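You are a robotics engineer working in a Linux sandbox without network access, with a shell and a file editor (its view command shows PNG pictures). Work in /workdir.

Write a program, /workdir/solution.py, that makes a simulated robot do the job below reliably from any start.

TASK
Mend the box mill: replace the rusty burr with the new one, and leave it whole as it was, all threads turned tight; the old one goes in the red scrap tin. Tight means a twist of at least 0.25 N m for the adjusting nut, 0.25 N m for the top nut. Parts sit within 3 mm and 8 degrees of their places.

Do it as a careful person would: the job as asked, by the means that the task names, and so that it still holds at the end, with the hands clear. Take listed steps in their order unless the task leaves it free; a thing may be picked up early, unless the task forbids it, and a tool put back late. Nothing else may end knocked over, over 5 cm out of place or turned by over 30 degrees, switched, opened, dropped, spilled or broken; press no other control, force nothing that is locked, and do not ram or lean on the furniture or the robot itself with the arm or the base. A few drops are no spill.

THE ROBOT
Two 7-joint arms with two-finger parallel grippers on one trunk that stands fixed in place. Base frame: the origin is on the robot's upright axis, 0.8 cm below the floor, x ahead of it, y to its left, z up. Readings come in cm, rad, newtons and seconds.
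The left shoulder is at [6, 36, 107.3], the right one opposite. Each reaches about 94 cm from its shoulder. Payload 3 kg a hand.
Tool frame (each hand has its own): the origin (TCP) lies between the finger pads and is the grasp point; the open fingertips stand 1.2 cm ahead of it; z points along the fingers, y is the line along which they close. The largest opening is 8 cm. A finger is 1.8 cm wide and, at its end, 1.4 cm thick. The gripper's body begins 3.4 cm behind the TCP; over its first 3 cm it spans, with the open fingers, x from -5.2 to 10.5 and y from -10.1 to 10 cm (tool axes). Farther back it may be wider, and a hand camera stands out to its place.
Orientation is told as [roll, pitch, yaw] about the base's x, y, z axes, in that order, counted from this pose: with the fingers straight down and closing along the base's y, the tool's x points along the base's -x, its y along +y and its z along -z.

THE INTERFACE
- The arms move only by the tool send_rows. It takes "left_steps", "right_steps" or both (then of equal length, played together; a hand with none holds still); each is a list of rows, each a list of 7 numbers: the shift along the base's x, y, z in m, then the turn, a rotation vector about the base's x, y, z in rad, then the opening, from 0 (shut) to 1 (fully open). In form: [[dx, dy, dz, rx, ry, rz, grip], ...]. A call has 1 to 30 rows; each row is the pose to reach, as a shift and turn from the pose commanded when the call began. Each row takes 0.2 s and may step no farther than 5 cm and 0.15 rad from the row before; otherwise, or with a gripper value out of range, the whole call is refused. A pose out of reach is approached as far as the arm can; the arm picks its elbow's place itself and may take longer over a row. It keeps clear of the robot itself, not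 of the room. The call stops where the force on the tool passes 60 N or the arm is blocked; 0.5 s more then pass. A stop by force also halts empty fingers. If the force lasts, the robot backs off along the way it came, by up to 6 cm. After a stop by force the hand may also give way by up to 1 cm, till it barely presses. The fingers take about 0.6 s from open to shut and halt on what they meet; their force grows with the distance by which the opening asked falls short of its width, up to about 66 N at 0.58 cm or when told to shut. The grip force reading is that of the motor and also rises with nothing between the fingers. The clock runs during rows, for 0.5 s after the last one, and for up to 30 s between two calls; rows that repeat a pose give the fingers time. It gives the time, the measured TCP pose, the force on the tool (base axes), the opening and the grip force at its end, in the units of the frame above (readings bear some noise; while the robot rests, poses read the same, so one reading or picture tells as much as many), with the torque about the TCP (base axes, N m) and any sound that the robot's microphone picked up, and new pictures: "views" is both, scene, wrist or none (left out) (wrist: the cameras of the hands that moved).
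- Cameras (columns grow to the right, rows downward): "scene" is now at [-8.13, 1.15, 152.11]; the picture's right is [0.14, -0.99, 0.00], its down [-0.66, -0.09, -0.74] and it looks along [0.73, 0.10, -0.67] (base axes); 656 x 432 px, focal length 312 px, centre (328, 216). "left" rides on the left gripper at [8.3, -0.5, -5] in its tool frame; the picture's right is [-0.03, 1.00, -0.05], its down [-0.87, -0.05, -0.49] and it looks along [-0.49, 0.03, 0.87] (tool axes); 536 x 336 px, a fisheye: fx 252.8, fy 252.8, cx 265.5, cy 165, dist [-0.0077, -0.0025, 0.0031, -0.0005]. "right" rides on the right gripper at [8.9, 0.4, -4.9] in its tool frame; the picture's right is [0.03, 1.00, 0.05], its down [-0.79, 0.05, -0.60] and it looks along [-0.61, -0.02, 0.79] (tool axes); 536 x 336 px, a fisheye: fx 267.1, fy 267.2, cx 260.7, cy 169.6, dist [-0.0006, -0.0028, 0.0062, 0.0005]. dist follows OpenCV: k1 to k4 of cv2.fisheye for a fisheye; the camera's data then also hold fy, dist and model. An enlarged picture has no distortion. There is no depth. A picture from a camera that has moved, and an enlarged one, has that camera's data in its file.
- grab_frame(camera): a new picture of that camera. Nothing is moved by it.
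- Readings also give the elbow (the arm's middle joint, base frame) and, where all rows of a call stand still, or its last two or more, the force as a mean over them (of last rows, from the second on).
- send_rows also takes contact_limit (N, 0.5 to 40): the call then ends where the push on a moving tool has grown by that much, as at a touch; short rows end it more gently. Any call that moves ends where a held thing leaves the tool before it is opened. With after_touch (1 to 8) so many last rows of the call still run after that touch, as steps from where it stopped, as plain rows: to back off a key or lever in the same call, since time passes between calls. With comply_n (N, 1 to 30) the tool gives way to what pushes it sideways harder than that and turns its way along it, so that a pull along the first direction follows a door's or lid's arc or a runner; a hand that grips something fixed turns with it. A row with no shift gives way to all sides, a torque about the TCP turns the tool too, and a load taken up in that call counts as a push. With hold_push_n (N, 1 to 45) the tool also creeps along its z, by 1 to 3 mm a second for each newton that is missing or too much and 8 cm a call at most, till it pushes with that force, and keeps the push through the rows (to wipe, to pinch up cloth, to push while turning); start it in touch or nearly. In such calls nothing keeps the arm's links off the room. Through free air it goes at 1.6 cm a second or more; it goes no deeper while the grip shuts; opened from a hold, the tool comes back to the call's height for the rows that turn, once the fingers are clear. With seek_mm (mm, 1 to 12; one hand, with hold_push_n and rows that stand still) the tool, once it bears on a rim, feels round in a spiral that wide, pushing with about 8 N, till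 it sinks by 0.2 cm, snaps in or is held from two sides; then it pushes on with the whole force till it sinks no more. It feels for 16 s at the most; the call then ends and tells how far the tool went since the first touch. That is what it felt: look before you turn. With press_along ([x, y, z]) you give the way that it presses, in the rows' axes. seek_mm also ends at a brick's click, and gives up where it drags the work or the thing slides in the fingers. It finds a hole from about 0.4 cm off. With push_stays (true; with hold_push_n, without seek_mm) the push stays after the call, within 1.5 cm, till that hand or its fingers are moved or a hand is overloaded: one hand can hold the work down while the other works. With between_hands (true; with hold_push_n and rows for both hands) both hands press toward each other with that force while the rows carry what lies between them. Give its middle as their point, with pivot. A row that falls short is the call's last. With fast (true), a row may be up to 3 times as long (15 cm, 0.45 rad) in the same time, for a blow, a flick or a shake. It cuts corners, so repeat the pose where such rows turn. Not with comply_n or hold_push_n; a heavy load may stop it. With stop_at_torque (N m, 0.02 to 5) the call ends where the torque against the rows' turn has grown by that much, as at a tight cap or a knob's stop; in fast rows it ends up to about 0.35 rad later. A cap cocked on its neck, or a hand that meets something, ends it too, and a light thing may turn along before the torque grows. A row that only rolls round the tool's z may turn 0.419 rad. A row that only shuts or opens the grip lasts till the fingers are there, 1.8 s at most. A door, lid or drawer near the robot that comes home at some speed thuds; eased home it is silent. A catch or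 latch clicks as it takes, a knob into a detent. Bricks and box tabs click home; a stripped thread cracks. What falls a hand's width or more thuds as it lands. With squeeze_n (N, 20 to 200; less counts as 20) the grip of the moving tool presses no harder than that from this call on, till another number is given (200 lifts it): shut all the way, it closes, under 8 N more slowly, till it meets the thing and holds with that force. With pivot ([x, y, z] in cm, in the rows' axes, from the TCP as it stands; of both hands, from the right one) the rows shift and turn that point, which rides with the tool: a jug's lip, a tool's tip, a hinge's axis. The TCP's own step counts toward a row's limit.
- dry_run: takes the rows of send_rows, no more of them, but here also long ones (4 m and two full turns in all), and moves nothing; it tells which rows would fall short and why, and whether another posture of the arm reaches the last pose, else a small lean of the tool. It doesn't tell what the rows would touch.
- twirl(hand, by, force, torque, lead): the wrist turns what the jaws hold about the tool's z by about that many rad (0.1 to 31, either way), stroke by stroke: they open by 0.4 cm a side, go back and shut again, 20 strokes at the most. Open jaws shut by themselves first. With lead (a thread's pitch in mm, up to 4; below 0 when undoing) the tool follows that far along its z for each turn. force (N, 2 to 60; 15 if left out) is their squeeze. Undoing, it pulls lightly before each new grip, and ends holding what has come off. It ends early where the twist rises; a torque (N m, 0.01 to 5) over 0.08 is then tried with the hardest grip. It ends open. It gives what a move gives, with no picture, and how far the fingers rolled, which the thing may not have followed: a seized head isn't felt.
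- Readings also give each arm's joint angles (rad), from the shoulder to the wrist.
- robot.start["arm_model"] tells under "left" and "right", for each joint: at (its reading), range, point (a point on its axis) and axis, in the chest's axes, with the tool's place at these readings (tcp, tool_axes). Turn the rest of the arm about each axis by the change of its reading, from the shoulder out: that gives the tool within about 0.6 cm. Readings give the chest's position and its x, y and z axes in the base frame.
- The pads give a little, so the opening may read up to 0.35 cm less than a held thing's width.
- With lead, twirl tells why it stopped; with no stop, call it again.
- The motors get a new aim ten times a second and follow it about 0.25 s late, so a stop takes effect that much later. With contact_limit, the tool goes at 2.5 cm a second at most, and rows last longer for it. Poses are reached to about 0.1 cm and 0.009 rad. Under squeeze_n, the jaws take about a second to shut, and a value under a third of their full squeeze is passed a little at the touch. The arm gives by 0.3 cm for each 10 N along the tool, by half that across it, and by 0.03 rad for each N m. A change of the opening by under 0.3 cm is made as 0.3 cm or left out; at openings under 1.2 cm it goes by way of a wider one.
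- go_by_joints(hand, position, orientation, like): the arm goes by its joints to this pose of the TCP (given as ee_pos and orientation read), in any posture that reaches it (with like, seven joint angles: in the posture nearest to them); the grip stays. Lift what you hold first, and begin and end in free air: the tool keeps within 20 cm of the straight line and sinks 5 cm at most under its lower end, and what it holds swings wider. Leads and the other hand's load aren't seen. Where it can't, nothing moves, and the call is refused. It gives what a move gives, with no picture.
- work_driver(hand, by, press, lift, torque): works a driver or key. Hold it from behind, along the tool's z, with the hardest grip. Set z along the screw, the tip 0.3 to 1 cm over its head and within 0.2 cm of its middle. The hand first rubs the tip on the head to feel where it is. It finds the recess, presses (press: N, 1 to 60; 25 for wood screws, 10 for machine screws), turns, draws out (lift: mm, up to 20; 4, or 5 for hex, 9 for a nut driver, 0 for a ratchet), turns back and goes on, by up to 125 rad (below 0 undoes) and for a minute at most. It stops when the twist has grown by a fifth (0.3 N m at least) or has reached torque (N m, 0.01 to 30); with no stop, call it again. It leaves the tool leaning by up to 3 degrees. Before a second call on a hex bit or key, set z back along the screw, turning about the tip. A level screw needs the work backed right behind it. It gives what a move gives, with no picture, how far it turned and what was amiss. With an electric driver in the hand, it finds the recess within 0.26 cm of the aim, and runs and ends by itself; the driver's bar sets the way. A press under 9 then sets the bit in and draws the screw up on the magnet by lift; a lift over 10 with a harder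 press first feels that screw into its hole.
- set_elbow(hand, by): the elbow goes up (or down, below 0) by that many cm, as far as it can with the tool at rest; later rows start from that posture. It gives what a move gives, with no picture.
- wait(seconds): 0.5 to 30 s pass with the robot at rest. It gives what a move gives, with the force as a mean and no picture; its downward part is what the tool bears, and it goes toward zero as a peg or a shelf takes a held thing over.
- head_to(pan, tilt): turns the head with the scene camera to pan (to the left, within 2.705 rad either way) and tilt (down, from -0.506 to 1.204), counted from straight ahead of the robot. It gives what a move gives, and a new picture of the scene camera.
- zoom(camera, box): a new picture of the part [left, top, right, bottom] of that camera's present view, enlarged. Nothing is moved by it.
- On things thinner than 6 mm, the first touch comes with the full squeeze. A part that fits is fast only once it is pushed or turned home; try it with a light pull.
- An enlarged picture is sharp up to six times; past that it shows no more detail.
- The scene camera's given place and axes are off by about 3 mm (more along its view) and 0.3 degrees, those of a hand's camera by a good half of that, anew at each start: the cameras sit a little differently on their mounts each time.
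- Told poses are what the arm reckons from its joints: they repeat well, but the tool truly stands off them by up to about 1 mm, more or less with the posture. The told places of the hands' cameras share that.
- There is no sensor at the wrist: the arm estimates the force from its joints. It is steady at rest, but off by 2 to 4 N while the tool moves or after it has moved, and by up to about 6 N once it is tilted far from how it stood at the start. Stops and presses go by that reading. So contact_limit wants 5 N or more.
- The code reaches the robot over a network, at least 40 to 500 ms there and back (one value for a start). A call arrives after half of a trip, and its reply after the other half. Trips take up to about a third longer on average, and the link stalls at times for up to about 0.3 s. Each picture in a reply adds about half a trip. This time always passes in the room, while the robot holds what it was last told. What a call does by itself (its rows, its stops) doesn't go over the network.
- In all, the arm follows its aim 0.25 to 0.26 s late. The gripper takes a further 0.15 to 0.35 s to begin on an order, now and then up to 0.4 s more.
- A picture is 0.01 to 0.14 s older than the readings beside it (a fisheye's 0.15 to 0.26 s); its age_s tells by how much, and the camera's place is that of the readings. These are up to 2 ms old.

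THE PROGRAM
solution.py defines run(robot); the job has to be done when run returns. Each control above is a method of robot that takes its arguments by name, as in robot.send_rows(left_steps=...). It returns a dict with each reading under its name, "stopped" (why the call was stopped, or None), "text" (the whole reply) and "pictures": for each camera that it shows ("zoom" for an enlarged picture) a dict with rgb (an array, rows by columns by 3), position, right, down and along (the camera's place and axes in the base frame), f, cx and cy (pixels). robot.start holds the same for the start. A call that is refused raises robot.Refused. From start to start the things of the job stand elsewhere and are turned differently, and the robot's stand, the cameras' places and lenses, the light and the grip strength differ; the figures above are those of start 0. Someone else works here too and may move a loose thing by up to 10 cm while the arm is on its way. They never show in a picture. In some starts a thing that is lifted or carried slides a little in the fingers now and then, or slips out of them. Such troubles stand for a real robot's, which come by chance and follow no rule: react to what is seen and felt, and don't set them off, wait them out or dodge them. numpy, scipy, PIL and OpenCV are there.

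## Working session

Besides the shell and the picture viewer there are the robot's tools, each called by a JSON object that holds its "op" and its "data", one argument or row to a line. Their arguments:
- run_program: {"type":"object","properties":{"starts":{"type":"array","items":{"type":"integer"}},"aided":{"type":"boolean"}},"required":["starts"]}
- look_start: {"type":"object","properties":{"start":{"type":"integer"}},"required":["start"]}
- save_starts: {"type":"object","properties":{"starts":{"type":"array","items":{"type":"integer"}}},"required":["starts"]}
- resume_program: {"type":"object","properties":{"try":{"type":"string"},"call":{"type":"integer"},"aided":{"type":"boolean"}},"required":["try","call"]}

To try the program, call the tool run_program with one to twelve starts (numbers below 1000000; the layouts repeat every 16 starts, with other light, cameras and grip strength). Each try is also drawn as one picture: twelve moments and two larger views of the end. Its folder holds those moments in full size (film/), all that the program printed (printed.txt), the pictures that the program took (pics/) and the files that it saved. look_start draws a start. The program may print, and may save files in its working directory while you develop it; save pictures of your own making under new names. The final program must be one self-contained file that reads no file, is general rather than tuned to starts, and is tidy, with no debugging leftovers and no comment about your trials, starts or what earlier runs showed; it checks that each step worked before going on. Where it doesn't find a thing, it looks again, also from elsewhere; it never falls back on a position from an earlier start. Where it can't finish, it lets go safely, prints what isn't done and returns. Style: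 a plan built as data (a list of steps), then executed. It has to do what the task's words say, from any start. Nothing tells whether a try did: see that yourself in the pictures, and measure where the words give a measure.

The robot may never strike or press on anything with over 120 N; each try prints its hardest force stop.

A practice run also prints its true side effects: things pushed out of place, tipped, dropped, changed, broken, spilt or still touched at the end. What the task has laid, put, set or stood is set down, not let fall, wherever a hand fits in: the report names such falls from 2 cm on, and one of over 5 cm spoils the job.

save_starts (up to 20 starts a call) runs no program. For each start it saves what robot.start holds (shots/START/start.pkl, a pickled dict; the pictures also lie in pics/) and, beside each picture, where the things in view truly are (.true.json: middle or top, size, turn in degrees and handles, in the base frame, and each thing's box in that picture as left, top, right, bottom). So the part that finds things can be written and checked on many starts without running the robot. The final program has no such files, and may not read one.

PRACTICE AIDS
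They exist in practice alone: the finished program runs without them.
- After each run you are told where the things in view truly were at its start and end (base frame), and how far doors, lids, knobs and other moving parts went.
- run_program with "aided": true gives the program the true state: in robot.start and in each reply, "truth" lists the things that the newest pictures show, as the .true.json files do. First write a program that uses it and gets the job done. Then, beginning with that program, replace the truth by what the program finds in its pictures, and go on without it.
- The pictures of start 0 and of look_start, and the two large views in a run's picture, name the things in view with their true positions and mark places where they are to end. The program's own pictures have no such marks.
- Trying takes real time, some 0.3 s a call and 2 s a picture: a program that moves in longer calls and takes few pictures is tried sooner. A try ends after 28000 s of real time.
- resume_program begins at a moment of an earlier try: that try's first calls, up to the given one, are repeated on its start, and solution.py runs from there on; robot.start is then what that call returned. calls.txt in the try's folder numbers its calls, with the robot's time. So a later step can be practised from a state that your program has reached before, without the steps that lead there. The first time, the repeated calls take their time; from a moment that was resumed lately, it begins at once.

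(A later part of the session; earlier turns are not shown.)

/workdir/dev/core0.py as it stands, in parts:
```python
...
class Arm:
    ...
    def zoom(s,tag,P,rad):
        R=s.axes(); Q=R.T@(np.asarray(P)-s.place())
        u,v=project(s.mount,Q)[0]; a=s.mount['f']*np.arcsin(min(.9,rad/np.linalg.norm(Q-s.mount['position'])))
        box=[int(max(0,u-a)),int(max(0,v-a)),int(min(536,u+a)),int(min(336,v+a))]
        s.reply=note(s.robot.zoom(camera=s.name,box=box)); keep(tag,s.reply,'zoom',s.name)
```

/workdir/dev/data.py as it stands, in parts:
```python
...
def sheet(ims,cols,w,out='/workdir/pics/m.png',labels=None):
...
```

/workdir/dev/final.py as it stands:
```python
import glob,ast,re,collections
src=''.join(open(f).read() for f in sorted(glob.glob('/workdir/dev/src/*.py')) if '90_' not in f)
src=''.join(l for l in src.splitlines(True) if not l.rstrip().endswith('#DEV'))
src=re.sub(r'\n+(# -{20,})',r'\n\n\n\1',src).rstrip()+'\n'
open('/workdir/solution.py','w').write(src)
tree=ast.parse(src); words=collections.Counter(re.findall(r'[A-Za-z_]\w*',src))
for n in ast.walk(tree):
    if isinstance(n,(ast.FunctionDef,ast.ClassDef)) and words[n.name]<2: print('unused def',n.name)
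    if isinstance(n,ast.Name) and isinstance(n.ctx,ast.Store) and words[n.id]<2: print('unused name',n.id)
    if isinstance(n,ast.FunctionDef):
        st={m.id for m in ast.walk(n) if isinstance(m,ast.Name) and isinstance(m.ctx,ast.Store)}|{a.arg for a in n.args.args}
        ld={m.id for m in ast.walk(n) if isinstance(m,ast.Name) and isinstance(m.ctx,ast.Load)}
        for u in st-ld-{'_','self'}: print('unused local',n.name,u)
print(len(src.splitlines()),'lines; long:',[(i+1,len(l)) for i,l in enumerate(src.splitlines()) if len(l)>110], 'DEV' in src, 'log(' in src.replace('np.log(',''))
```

{"op": "run_program", "data": {
  "starts": [320,321,322,323,324,325,326,327,328,329,331,335],
  "aided": false
}}

```text
start 320: the program ran to its end; ended at 959 s after 378 calls; force stops 0; side effects: none; picture: runs/040_start320/film.png
truly, at the start (base frame, cm): wooden box mill middle [63.5, 18.1, 86.3], turned -88.0 degrees; new burr middle [58.8, 7.3, 79.8], turned 25.0 degrees; mill bridge middle [64.0, 18.1, 90.5], turned -88.0 degrees; box mill handle middle [64.1, 14.0, 93.8], turned -87.0 degrees; adjusting nut middle [64.0, 18.1, 91.5], turned -88.0 degrees; top nut middle [64.0, 18.1, 94.8], turned 163.0 degrees; rusty burr middle [64.0, 18.1, 88.1], turned -88.0 degrees; red scrap tin top [65.9, -10.7, 78.4], turned 123.0 degrees; red scrap tin middle [65.9, -10.7, 78.8], turned 33.0 degrees; mending board middle [67.6, 15.8, 77.4], turned -78.0 degrees; measure button middle [47.8, 52.8, 79.8], slid to -0.0 (shut 0.0, open 0.3); orange half middle [87.5, -28.5, 79.5], turned -28.0 degrees; orange half middle [90.7, -22.6, 79.5], turned -28.0 degrees
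truly, at the end (base frame, cm): wooden box mill middle [63.5, 18.1, 86.3], turned -88.0 degrees; new burr middle [64.0, 18.1, 88.1], turned -65.0 degrees; mill bridge middle [64.0, 18.1, 90.5], turned -88.0 degrees; box mill handle middle [64.3, 14.2, 94.2], turned -86.0 degrees; adjusting nut middle [64.0, 18.1, 91.5], turned 68.0 degrees; top nut middle [64.0, 18.1, 94.4], turned 49.0 degrees; rusty burr middle [65.8, -10.8, 80.2], turned -107.0 degrees; red scrap tin top [65.9, -10.7, 78.4], turned 123.0 degrees; measure button middle [47.8, 52.8, 79.8], slid to -0.0 (shut 0.0, open 0.3); laser measure middle [49.3, 54.0, 78.2], turned 38.0 degrees
truly, parts that move: measure button slides from 0 (shut) to 3 (open) mm: -0 at the start, -0 to -0 on the way, -0 at the end; wire bail turns from 0 (shut) to 115 (open) degrees: 0 at the start, 0 to 0 on the way, 0 at the end
The adjusting nut took a twist of 0.66 N m.
The top nut took a twist of 0.60 N m.
The mill is mended.

start 321: the program ran to its end; ended at 916 s after 343 calls; force stops 0; side effects: none; picture: runs/040_start321/film.png
truly, at the start (base frame, cm): wooden box mill middle [69.7, -14.3, 85.9], turned -102.0 degrees; new burr middle [63.3, -26.2, 79.5], turned -147.0 degrees; mill bridge middle [70.2, -14.4, 89.8], turned -102.0 degrees; box mill handle middle [69.4, -18.2, 93.3], turned -102.0 degrees; adjusting nut middle [70.2, -14.4, 90.8], turned -102.0 degrees; top nut middle [70.2, -14.4, 93.7], turned 132.0 degrees; rusty burr middle [70.2, -14.4, 87.6], turned -102.0 degrees; red scrap tin top [67.3, -36.7, 78.2], turned -94.0 degrees; red scrap tin middle [67.3, -36.7, 78.7], turned 176.0 degrees; measure button middle [79.6, 26.6, 79.4], slid to -0.0 (shut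 0.0, open 0.3); laser measure middle [81.3, 26.6, 77.9], turned 0.0 degrees
truly, at the end (base frame, cm): wooden box mill middle [69.8, -14.2, 85.9], turned -102.0 degrees; new burr middle [70.3, -14.2, 87.6], turned -159.0 degrees; mill bridge middle [70.3, -14.2, 89.8], turned -103.0 degrees; box mill handle middle [69.5, -17.9, 93.4], turned -101.0 degrees; adjusting nut middle [70.2, -14.2, 90.8], turned -156.0 degrees; top nut middle [70.2, -14.2, 93.7], turned -64.0 degrees; rusty burr middle [67.3, -36.5, 79.9], turned -13.0 degrees; red scrap tin top [67.4, -36.6, 78.2], turned -94.0 degrees
truly, parts that move: measure button slides from 0 (shut) to 3 (open) mm: -0 at the start, -0 to -0 on the way, -0 at the end
The adjusting nut took a twist of 0.59 N m.
The top nut took a twist of 0.67 N m.
The mill is mended.

start 322: the program ran to its end; ended at 801 s after 335 calls; force stops 0; side effects: none; picture: runs/040_start322/film.png
truly, at the start (base frame, cm): wooden box mill middle [73.1, 6.7, 84.1], turned -71.0 degrees; new burr middle [58.2, 3.6, 78.0], turned 92.0 degrees; mill bridge middle [73.5, 6.8, 87.9], turned -71.0 degrees; box mill handle middle [74.7, 3.3, 91.3], turned -71.0 degrees; adjusting nut middle [73.5, 6.8, 88.9], turned -71.0 degrees; top nut middle [73.5, 6.8, 91.7], turned 25.0 degrees; rusty burr middle [73.5, 6.8, 85.7], turned -71.0 degrees; red scrap tin top [65.1, -13.9, 76.7], turned -67.0 degrees; red scrap tin middle [65.1, -13.9, 77.1], turned -157.0 degrees; mending board middle [71.2, 11.8, 75.8], turned -95.0 degrees
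truly, at the end (base frame, cm): wooden box mill middle [72.8, 6.5, 84.1], turned -73.0 degrees; new burr middle [73.2, 6.6, 85.7], turned 96.0 degrees; mill bridge middle [73.2, 6.6, 87.9], turned -74.0 degrees; box mill handle middle [74.3, 3.2, 91.4], turned -72.0 degrees; adjusting nut middle [73.2, 6.6, 88.9], turned 26.0 degrees; top nut middle [73.2, 6.6, 91.6], turned -54.0 degrees; rusty burr middle [65.2, -13.8, 78.3], turned -77.0 degrees; red scrap tin top [65.1, -13.9, 76.7], turned -67.0 degrees
truly, parts that move: wire bail turns from 0 (shut) to 115 (open) degrees: 0 at the start, 0 to 0 on the way, 0 at the end; measure button slides from 0 (shut) to 3 (open) mm: -0 at the start, -0 to -0 on the way, -0 at the end
put on the adjusting nut: the part slipped out of the fingers
The adjusting nut took a twist of 0.63 N m.
The top nut took a twist of 0.56 N m.
The mill is mended.

start 323: the program ran to its end; ended at 1113 s after 424 calls; force stops 0; side effects: none; picture: runs/040_start323/film.png
truly, at the start (base frame, cm): wooden box mill middle [79.7, -5.8, 84.4], turned -125.0 degrees; new burr middle [65.0, -16.6, 78.1], turned -160.0 degrees; mill bridge middle [80.1, -6.0, 88.4], turned -125.0 degrees; box mill handle middle [77.8, -9.2, 91.7], turned -125.0 degrees; adjusting nut middle [80.1, -6.0, 89.4], turned -125.0 degrees; top nut middle [80.1, -6.0, 92.3], turned -77.0 degrees; rusty burr middle [80.1, -6.0, 86.1], turned -125.0 degrees; red scrap tin top [64.0, -33.7, 76.8], turned -146.0 degrees; red scrap tin middle [64.0, -33.7, 77.2], turned 124.0 degrees
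truly, at the end (base frame, cm): wooden box mill middle [76.0, -7.2, 84.4], turned -124.0 degrees; new burr middle [76.4, -7.4, 86.1], turned 161.0 degrees; mill bridge middle [76.4, -7.4, 88.4], turned -123.0 degrees; box mill handle middle [74.5, -10.7, 91.9], turned -121.0 degrees; adjusting nut middle [76.4, -7.5, 89.4], turned -43.0 degrees; top nut middle [76.4, -7.5, 92.2], turned 39.0 degrees; rusty burr middle [64.1, -33.7, 78.5], turned 160.0 degrees; red scrap tin top [64.0, -33.7, 76.8], turned -146.0 degrees
truly, parts that move: measure button slides from 0 (shut) to 3 (open) mm: -0 at the start, -0 to -0 on the way, -0 at the end
put on the bridge: the fingers did not close on the bridge
The adjusting nut took a twist of 0.64 N m.
The top nut took a twist of 0.67 N m.
The mill is mended.

start 324: the program ran to its end; ended at 884 s after 354 calls; force stops 0; side effects: none; picture: runs/040_start324/film.png
truly, at the start (base frame, cm): wooden box mill middle [75.0, 10.6, 83.6], turned -84.0 degrees; new burr middle [61.5, -8.6, 77.9], turned 19.0 degrees; mill bridge middle [75.4, 10.6, 87.1], turned -84.0 degrees; box mill handle middle [75.7, 7.2, 90.3], turned -84.0 degrees; adjusting nut middle [75.4, 10.6, 88.0], turned -84.0 degrees; top nut middle [75.4, 10.6, 90.5], turned -84.0 degrees; rusty burr middle [75.4, 10.6, 85.1], turned -84.0 degrees; red scrap tin top [68.2, -18.1, 76.8], turned -4.0 degrees; measure button middle [70.7, 47.5, 78.1], slid to -0.0 (shut 0.0, open 0.3); red scrap tin middle [68.2, -18.1, 77.2], turned -94.0 degrees; laser measure middle [72.4, 47.9, 76.5], turned 12.0 degrees; mending board middle [78.0, 7.5, 75.8], turned -99.0 degrees
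truly, at the end (base frame, cm): wooden box mill middle [75.1, 10.5, 83.6], turned -86.0 degrees; new burr middle [75.6, 10.5, 85.1], turned 39.0 degrees; mill bridge middle [75.5, 10.4, 87.1], turned -87.0 degrees; box mill handle middle [75.9, 7.2, 90.3], turned -84.0 degrees; adjusting nut middle [75.5, 10.5, 88.0], turned 20.0 degrees; top nut middle [75.5, 10.5, 90.5], turned -143.0 degrees; rusty burr middle [68.2, -18.1, 78.3], turned -78.0 degrees; red scrap tin top [68.2, -18.2, 76.8], turned -4.0 degrees
truly, parts that move: measure button slides from 0 (shut) to 3 (open) mm: -0 at the start, -0 to -0 on the way, -0 at the end
The adjusting nut took a twist of 0.66 N m.
The top nut took a twist of 0.61 N m.
The mill is mended.

start 325: the program ran to its end; ended at 813 s after 351 calls; force stops 0; side effects: none; picture: runs/040_start325/film.png
truly, at the start (base frame, cm): wooden box mill middle [58.4, 21.3, 83.9], turned -56.0 degrees; new burr middle [63.2, 5.7, 77.9], turned -10.0 degrees; mill bridge middle [58.7, 21.5, 87.7], turned -56.0 degrees; box mill handle middle [60.7, 18.6, 91.0], turned -56.0 degrees; adjusting nut middle [58.7, 21.5, 88.6], turned -56.0 degrees; top nut middle [58.7, 21.5, 91.3], turned 19.0 degrees; rusty burr middle [58.7, 21.5, 85.5], turned -56.0 degrees; red scrap tin top [70.0, -1.8, 76.7], turned 93.0 degrees; wire bail middle [80.9, 61.2, 105.5], turned to 0.0 degrees (shut 0.0, open 115.0); measure button middle [54.6, 60.2, 78.0], slid to -0.0 (shut 0.0, open 0.3); laser measure middle [56.0, 61.2, 76.5], turned 36.0 degrees; red scrap tin middle [70.0, -1.8, 77.2], turned 3.0 degrees; glass water bottle middle [80.9, 61.2, 90.7], turned 78.0 degrees; mending board middle [65.7, 22.4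, 75.8], turned -78.0 degrees
truly, at the end (base frame, cm): wooden box mill middle [58.4, 21.3, 83.9], turned -57.0 degrees; new burr middle [58.8, 21.4, 85.5], turned -74.0 degrees; mill bridge middle [58.8, 21.5, 87.7], turned -57.0 degrees; box mill handle middle [60.9, 18.6, 91.0], turned -54.0 degrees; adjusting nut middle [58.8, 21.5, 88.6], turned 110.0 degrees; top nut middle [58.8, 21.5, 91.2], turned -137.0 degrees; rusty burr middle [70.1, -1.7, 78.4], turned -3.0 degrees; red scrap tin top [70.0, -1.8, 76.7], turned 93.0 degrees; measure button middle [54.6, 60.2, 78.0], slid to -0.0 (shut 0.0, open 0.3); laser measure middle [56.0, 61.2, 76.5], turned 36.0 degrees
truly, parts that move: wire bail turns from 0 (shut) to 115 (open) degrees: 0 at the start, 0 to 0 on the way, 0 at the end; measure button slides from 0 (shut) to 3 (open) mm: -0 at the start, -0 to -0 on the way, -0 at the end
The adjusting nut took a twist of 0.57 N m.
The top nut took a twist of 0.59 N m.
The mill is mended.

start 326: the program ran to its end; ended at 796 s after 334 calls; force stops 0; side effects: none; picture: runs/040_start326/film.png
truly, at the start (base frame, cm): wooden box mill middle [70.7, 16.8, 86.2], turned -108.0 degrees; new burr middle [68.3, 5.1, 79.8], turned -134.0 degrees; mill bridge middle [71.2, 16.7, 90.1], turned -108.0 degrees; box mill handle middle [70.0, 13.1, 93.7], turned -108.0 degrees; adjusting nut middle [71.2, 16.7, 91.1], turned -108.0 degrees; top nut middle [71.2, 16.7, 93.9], turned -108.0 degrees; rusty burr middle [71.2, 16.7, 87.9], turned -108.0 degrees; red scrap tin top [68.9, -13.9, 78.5], turned -108.0 degrees; red scrap tin middle [68.9, -13.9, 78.9], turned 162.0 degrees; mending board middle [76.5, 9.8, 77.5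], turned -94.0 degrees; measure button middle [70.5, 50.0, 80.0], slid to -0.0 (shut 0.0, open 0.3); laser measure middle [72.3, 49.3, 78.4], turned -19.0 degrees; orange half middle [88.5, -32.7, 79.7], turned -17.0 degrees
truly, at the end (base frame, cm): wooden box mill middle [70.7, 16.8, 86.2], turned -108.0 degrees; new burr middle [71.1, 16.6, 87.9], turned 139.0 degrees; mill bridge middle [71.1, 16.6, 90.1], turned -107.0 degrees; box mill handle middle [70.2, 13.0, 93.7], turned -104.0 degrees; adjusting nut middle [71.1, 16.7, 91.1], turned 178.0 degrees; top nut middle [71.1, 16.7, 93.9], turned -146.0 degrees; rusty burr middle [69.1, -13.8, 80.2], turned -130.0 degrees; red scrap tin top [68.9, -13.9, 78.5], turned -108.0 degrees
truly, parts that move: measure button slides from 0 (shut) to 3 (open) mm: -0 at the start, -0 to -0 on the way, -0 at the end
The adjusting nut took a twist of 0.65 N m.
The top nut took a twist of 0.70 N m.
The mill is mended.

start 327: the program ran to its end; ended at 841 s after 341 calls; force stops 0; side effects: none; picture: runs/040_start327/film.png
truly, at the start (base frame, cm): wooden box mill middle [61.2, 29.1, 84.6], turned -77.0 degrees; new burr middle [57.7, 9.1, 78.4], turned 120.0 degrees; mill bridge middle [61.6, 29.2, 88.4], turned -77.0 degrees; box mill handle middle [62.5, 25.5, 91.7], turned -77.0 degrees; adjusting nut middle [61.6, 29.2, 89.4], turned -77.0 degrees; top nut middle [61.6, 29.2, 92.3], turned 10.0 degrees; rusty burr middle [61.6, 29.2, 86.2], turned -77.0 degrees; red scrap tin top [62.0, -1.5, 77.1], turned -148.0 degrees; red scrap tin middle [62.0, -1.5, 77.6], turned 122.0 degrees; measure button middle [49.5, 63.3, 78.4], slid to -0.0 (shut 0.0, open 0.3); laser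 measure middle [51.2, 62.8, 76.9], turned -16.0 degrees; mending board middle [65.4, 23.6, 76.1], turned -82.0 degrees
truly, at the end (base frame, cm): wooden box mill middle [61.2, 29.3, 84.6], turned -76.0 degrees; new burr middle [61.6, 29.5, 86.2], turned 99.0 degrees; mill bridge middle [61.7, 29.4, 88.4], turned -76.0 degrees; box mill handle middle [62.6, 25.9, 91.9], turned -75.0 degrees; adjusting nut middle [61.6, 29.4, 89.4], turned 106.0 degrees; top nut middle [61.6, 29.4, 92.1], turned -129.0 degrees; rusty burr middle [62.1, -1.4, 78.8], turned -93.0 degrees; red scrap tin top [62.1, -1.5, 77.1], turned -148.0 degrees; measure button middle [49.5, 63.3, 78.4], slid to -0.0 (shut 0.0, open 0.3); laser measure middle [51.2, 62.8, 76.9], turned -16.0 degrees
truly, parts that move: measure button slides from 0 (shut) to 3 (open) mm: -0 at the start, -0 to -0 on the way, -0 at the end; wire bail turns from 0 (shut) to 115 (open) degrees: 0 at the start, 0 to 0 on the way, 0 at the end
The adjusting nut took a twist of 0.57 N m.
The top nut took a twist of 0.56 N m.
The mill is mended.

start 328: the program ran to its end; ended at 827 s after 342 calls; force stops 0; side effects: none; picture: runs/040_start328/film.png
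truly, at the start (base frame, cm): wooden box mill middle [68.0, -3.8, 84.5], turned -68.0 degrees; new burr middle [60.1, -17.1, 78.7], turned 64.0 degrees; mill bridge middle [68.4, -3.6, 88.1], turned -68.0 degrees; box mill handle middle [69.7, -6.9, 91.1], turned -68.0 degrees; adjusting nut middle [68.4, -3.6, 88.9], turned -68.0 degrees; top nut middle [68.4, -3.6, 91.6], turned 28.0 degrees; rusty burr middle [68.4, -3.6, 86.0], turned -68.0 degrees; red scrap tin top [67.3, -29.3, 77.6], turned 106.0 degrees; red scrap tin middle [67.3, -29.3, 78.0], turned 16.0 degrees; bottle stopper middle [98.5, 25.2, 107.6], turned 19.0 degrees; wire bail middle [98.5, 25.2, 107.1], turned to 0.0 degrees (shut 0.0, open 115.0); orange half middle [81.5, -53.2, 78.7], turned 36.0 degrees; measure button middle [66.9, 32.4, 79.1], slid to -0.0 (shut 0.0, open 0.3); laser measure middle [68.7, 31.9, 77.5], turned -14.0 degrees; fruit plate middle [85.0, -54.8, 77.1], turned 35.0 degrees; orange half middle [88.1, -52.6, 78.7], turned 35.0 degrees
truly, at the end (base frame, cm): wooden box mill middle [68.0, -3.8, 84.5], turned -60.0 degrees; new burr middle [68.4, -3.7, 86.0], turned 67.0 degrees; mill bridge middle [68.3, -3.6, 88.0], turned -61.0 degrees; box mill handle middle [70.2, -6.4, 91.3], turned -58.0 degrees; adjusting nut middle [68.3, -3.6, 88.9], turned 28.0 degrees; top nut middle [68.3, -3.6, 91.5], turned -18.0 degrees; rusty burr middle [67.4, -29.3, 79.1], turned -86.0 degrees; red scrap tin top [67.3, -29.3, 77.6], turned 106.0 degrees
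truly, parts that move: wire bail turns from 0 (shut) to 115 (open) degrees: 0 at the start, 0 to 0 on the way, 0 at the end; measure button slides from 0 (shut) to 3 (open) mm: -0 at the start, -0 to -0 on the way, -0 at the end
The adjusting nut took a twist of 0.69 N m.
The top nut took a twist of 0.58 N m.
The mill is mended.

start 329: the program ran to its end; ended at 806 s after 342 calls; force stops 0; side effects: none; picture: runs/040_start329/film.png
truly, at the start (base frame, cm): wooden box mill middle [72.6, 25.9, 84.4], turned -101.0 degrees; new burr middle [67.7, 13.8, 78.5], turned -73.0 degrees; mill bridge middle [73.0, 25.9, 88.0], turned -101.0 degrees; box mill handle middle [72.3, 22.4, 91.3], turned -101.0 degrees; adjusting nut middle [73.0, 25.9, 88.9], turned -101.0 degrees; top nut middle [73.0, 25.9, 91.6], turned -101.0 degrees; rusty burr middle [73.0, 25.9, 85.9], turned -101.0 degrees; red scrap tin top [64.2, 0.3, 77.3], turned 1.0 degrees; red scrap tin middle [64.2, 0.3, 77.7], turned -89.0 degrees; mending board middle [70.6, 23.4, 76.3], turned -86.0 degrees; measure button middle [60.1, 61.7, 78.7], slid to -0.0 (shut 0.0, open 0.3); laser measure middle [61.9, 61.5, 77.1], turned -4.0 degrees
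truly, at the end (base frame, cm): wooden box mill middle [72.6, 26.0, 84.4], turned -102.0 degrees; new burr middle [73.0, 25.9, 85.9], turned -130.0 degrees; mill bridge middle [73.0, 25.9, 88.0], turned -102.0 degrees; box mill handle middle [72.5, 22.5, 91.3], turned -99.0 degrees; adjusting nut middle [73.0, 25.9, 88.9], turned 154.0 degrees; top nut middle [73.0, 25.9, 91.6], turned 159.0 degrees; rusty burr middle [64.3, 0.4, 78.9], turned -125.0 degrees; red scrap tin top [64.2, 0.3, 77.3], turned 1.0 degrees; measure button middle [60.1, 61.7, 78.7], slid to -0.0 (shut 0.0, open 0.3); laser measure middle [61.9, 61.5, 77.1], turned -4.0 degrees
truly, parts that move: measure button slides from 0 (shut) to 3 (open) mm: -0 at the start, -0 to -0 on the way, -0 at the end; wire bail turns from 0 (shut) to 115 (open) degrees: 0 at the start, 0 to 0 on the way, 0 at the end
The adjusting nut took a twist of 0.61 N m.
The top nut took a twist of 0.58 N m.
The mill is mended.

start 331: the program ran to its end; ended at 1245 s after 466 calls; force stops 0; side effects: none; picture: runs/040_start331/film.png
truly, at the start (base frame, cm): wooden box mill middle [73.9, 21.8, 85.7], turned -88.0 degrees; new burr middle [62.4, 22.1, 79.1], turned 133.0 degrees; mill bridge middle [74.3, 21.8, 89.9], turned -88.0 degrees; box mill handle middle [74.4, 17.8, 93.6], turned -88.0 degrees; adjusting nut middle [74.3, 21.8, 90.9], turned -88.0 degrees; top nut middle [74.3, 21.8, 93.9], turned -88.0 degrees; rusty burr middle [74.3, 21.8, 87.5], turned -88.0 degrees; red scrap tin top [72.1, 0.4, 77.7], turned 170.0 degrees; mending board middle [73.3, 25.3, 76.7], turned -89.0 degrees; red scrap tin middle [72.1, 0.4, 78.1], turned 80.0 degrees; measure button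 middle [56.8, 63.4, 78.9], slid to -0.0 (shut 0.0, open 0.3); laser measure middle [58.5, 63.8, 77.4], turned 16.0 degrees; orange half middle [92.4, -15.0, 78.7], turned -15.0 degrees; orange half middle [90.6, -21.2, 78.7], turned -16.0 degrees
truly, at the end (base frame, cm): wooden box mill middle [73.8, 21.7, 85.7], turned -89.0 degrees; new burr middle [74.2, 21.7, 87.5], turned 138.0 degrees; mill bridge middle [74.2, 21.7, 89.9], turned -88.0 degrees; box mill handle middle [74.4, 17.8, 93.6], turned -88.0 degrees; adjusting nut middle [74.2, 21.7, 90.9], turned -131.0 degrees; top nut middle [74.2, 21.7, 93.9], turned 13.0 degrees; rusty burr middle [72.1, 0.4, 79.5], turned -88.0 degrees; red scrap tin top [72.1, 0.4, 77.7], turned 170.0 degrees; measure button middle [56.8, 63.4, 78.9], slid to -0.0 (shut 0.0, open 0.3); laser measure middle [58.5, 63.8, 77.4], turned 16.0 degrees
truly, parts that move: measure button slides from 0 (shut) to 3 (open) mm: -0 at the start, -0 to -0 on the way, -0 at the end
put in the new burr: the hand met something over the new burr
put in the new burr: the part slipped out of the fingers
The adjusting nut took a twist of 0.56 N m.
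put on the handle: the part slipped out of the fingers
put on the top nut: the part slipped out of the fingers
The top nut took a twist of 0.57 N m.
The mill is mended.

start 335: the program ran to its end; ended at 886 s after 352 calls; force stops 0; side effects: none; picture: runs/040_start335/film.png
truly, at the start (base frame, cm): wooden box mill middle [78.8, 14.1, 85.5], turned -100.0 degrees; new burr middle [64.1, 6.1, 79.3], turned -138.0 degrees; mill bridge middle [79.2, 14.0, 89.4], turned -100.0 degrees; box mill handle middle [78.5, 10.3, 92.8], turned -100.0 degrees; adjusting nut middle [79.2, 14.0, 90.3], turned -100.0 degrees; top nut middle [79.2, 14.0, 93.2], turned 102.0 degrees; rusty burr middle [79.2, 14.0, 87.2], turned -100.0 degrees; red scrap tin top [66.0, -13.4, 78.0], turned -88.0 degrees; red scrap tin middle [66.0, -13.4, 78.4], turned -178.0 degrees; measure button middle [68.2, 49.5, 79.4], slid to -0.0 (shut 0.0, open 0.3); orange half middle [85.6, -37.1, 79.1], turned 44.0 degrees
truly, at the end (base frame, cm): wooden box mill middle [78.9, 14.1, 85.5], turned -101.0 degrees; new burr middle [79.4, 14.1, 87.2], turned -124.0 degrees; mill bridge middle [79.4, 14.0, 89.4], turned -100.0 degrees; box mill handle middle [78.7, 10.4, 92.9], turned -100.0 degrees; adjusting nut middle [79.4, 14.1, 90.3], turned 144.0 degrees; top nut middle [79.4, 14.1, 93.1], turned 7.0 degrees; rusty burr middle [66.1, -13.3, 79.7], turned -123.0 degrees; red scrap tin top [66.0, -13.4, 78.0], turned -88.0 degrees
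truly, parts that move: measure button slides from 0 (shut) to 3 (open) mm: -0 at the start, -0 to -0 on the way, -0 at the end
The adjusting nut took a twist of 0.64 N m.
The top nut took a twist of 0.49 N m.
The mill is mended.
```

```bash
cd /workdir; md5sum solution.py; (cd dev && python3 final.py >/dev/null); md5sum solution.py; grep -nE "open\(|pickle|truth|imwrite" solution.py; ls runs/040_start331 runs/040_start331/film | head -30; cd dev && python3 - <<'E'
from data import *
L=[];N=[]
for r in sorted(glob.glob('/workdir/runs/040_*')):
    f=sorted(glob.glob(r+'/pics/*zoom.png'),key=lambda f:int(f.split('/')[-1].split('_')[0]))
    for g in f[-2:]: L.append(cv2.resize(cv2.imread(g)[...,::-1],(220,200))); N.append(r[-3:])
sheet(L,6,220,labels=N)
E
```

```text
e016f576303b7dafac15761a128de9dd  solution.py
e016f576303b7dafac15761a128de9dd  solution.py
runs/040_start331:
calls.txt
film
film.png
pics
printed.txt
solution.py

runs/040_start331/film:
00_0s.png
01_30s.png
02_74s.png
03_138s.png
04_204s.png
05_297s.png
06_418s.png
07_583s.png
08_756s.png
09_940s.png
10_1103s.png
11_1245s.png
```

View /workdir/pics/m.png

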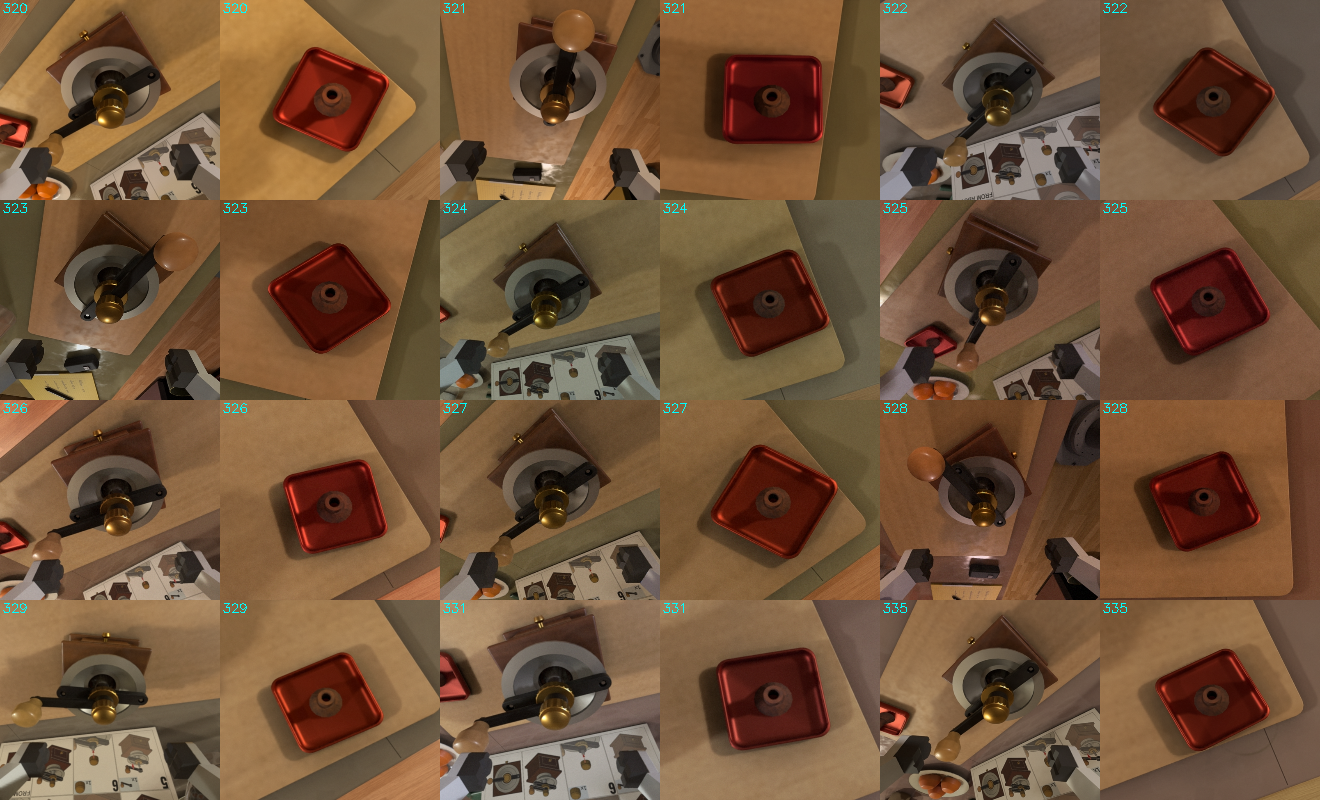

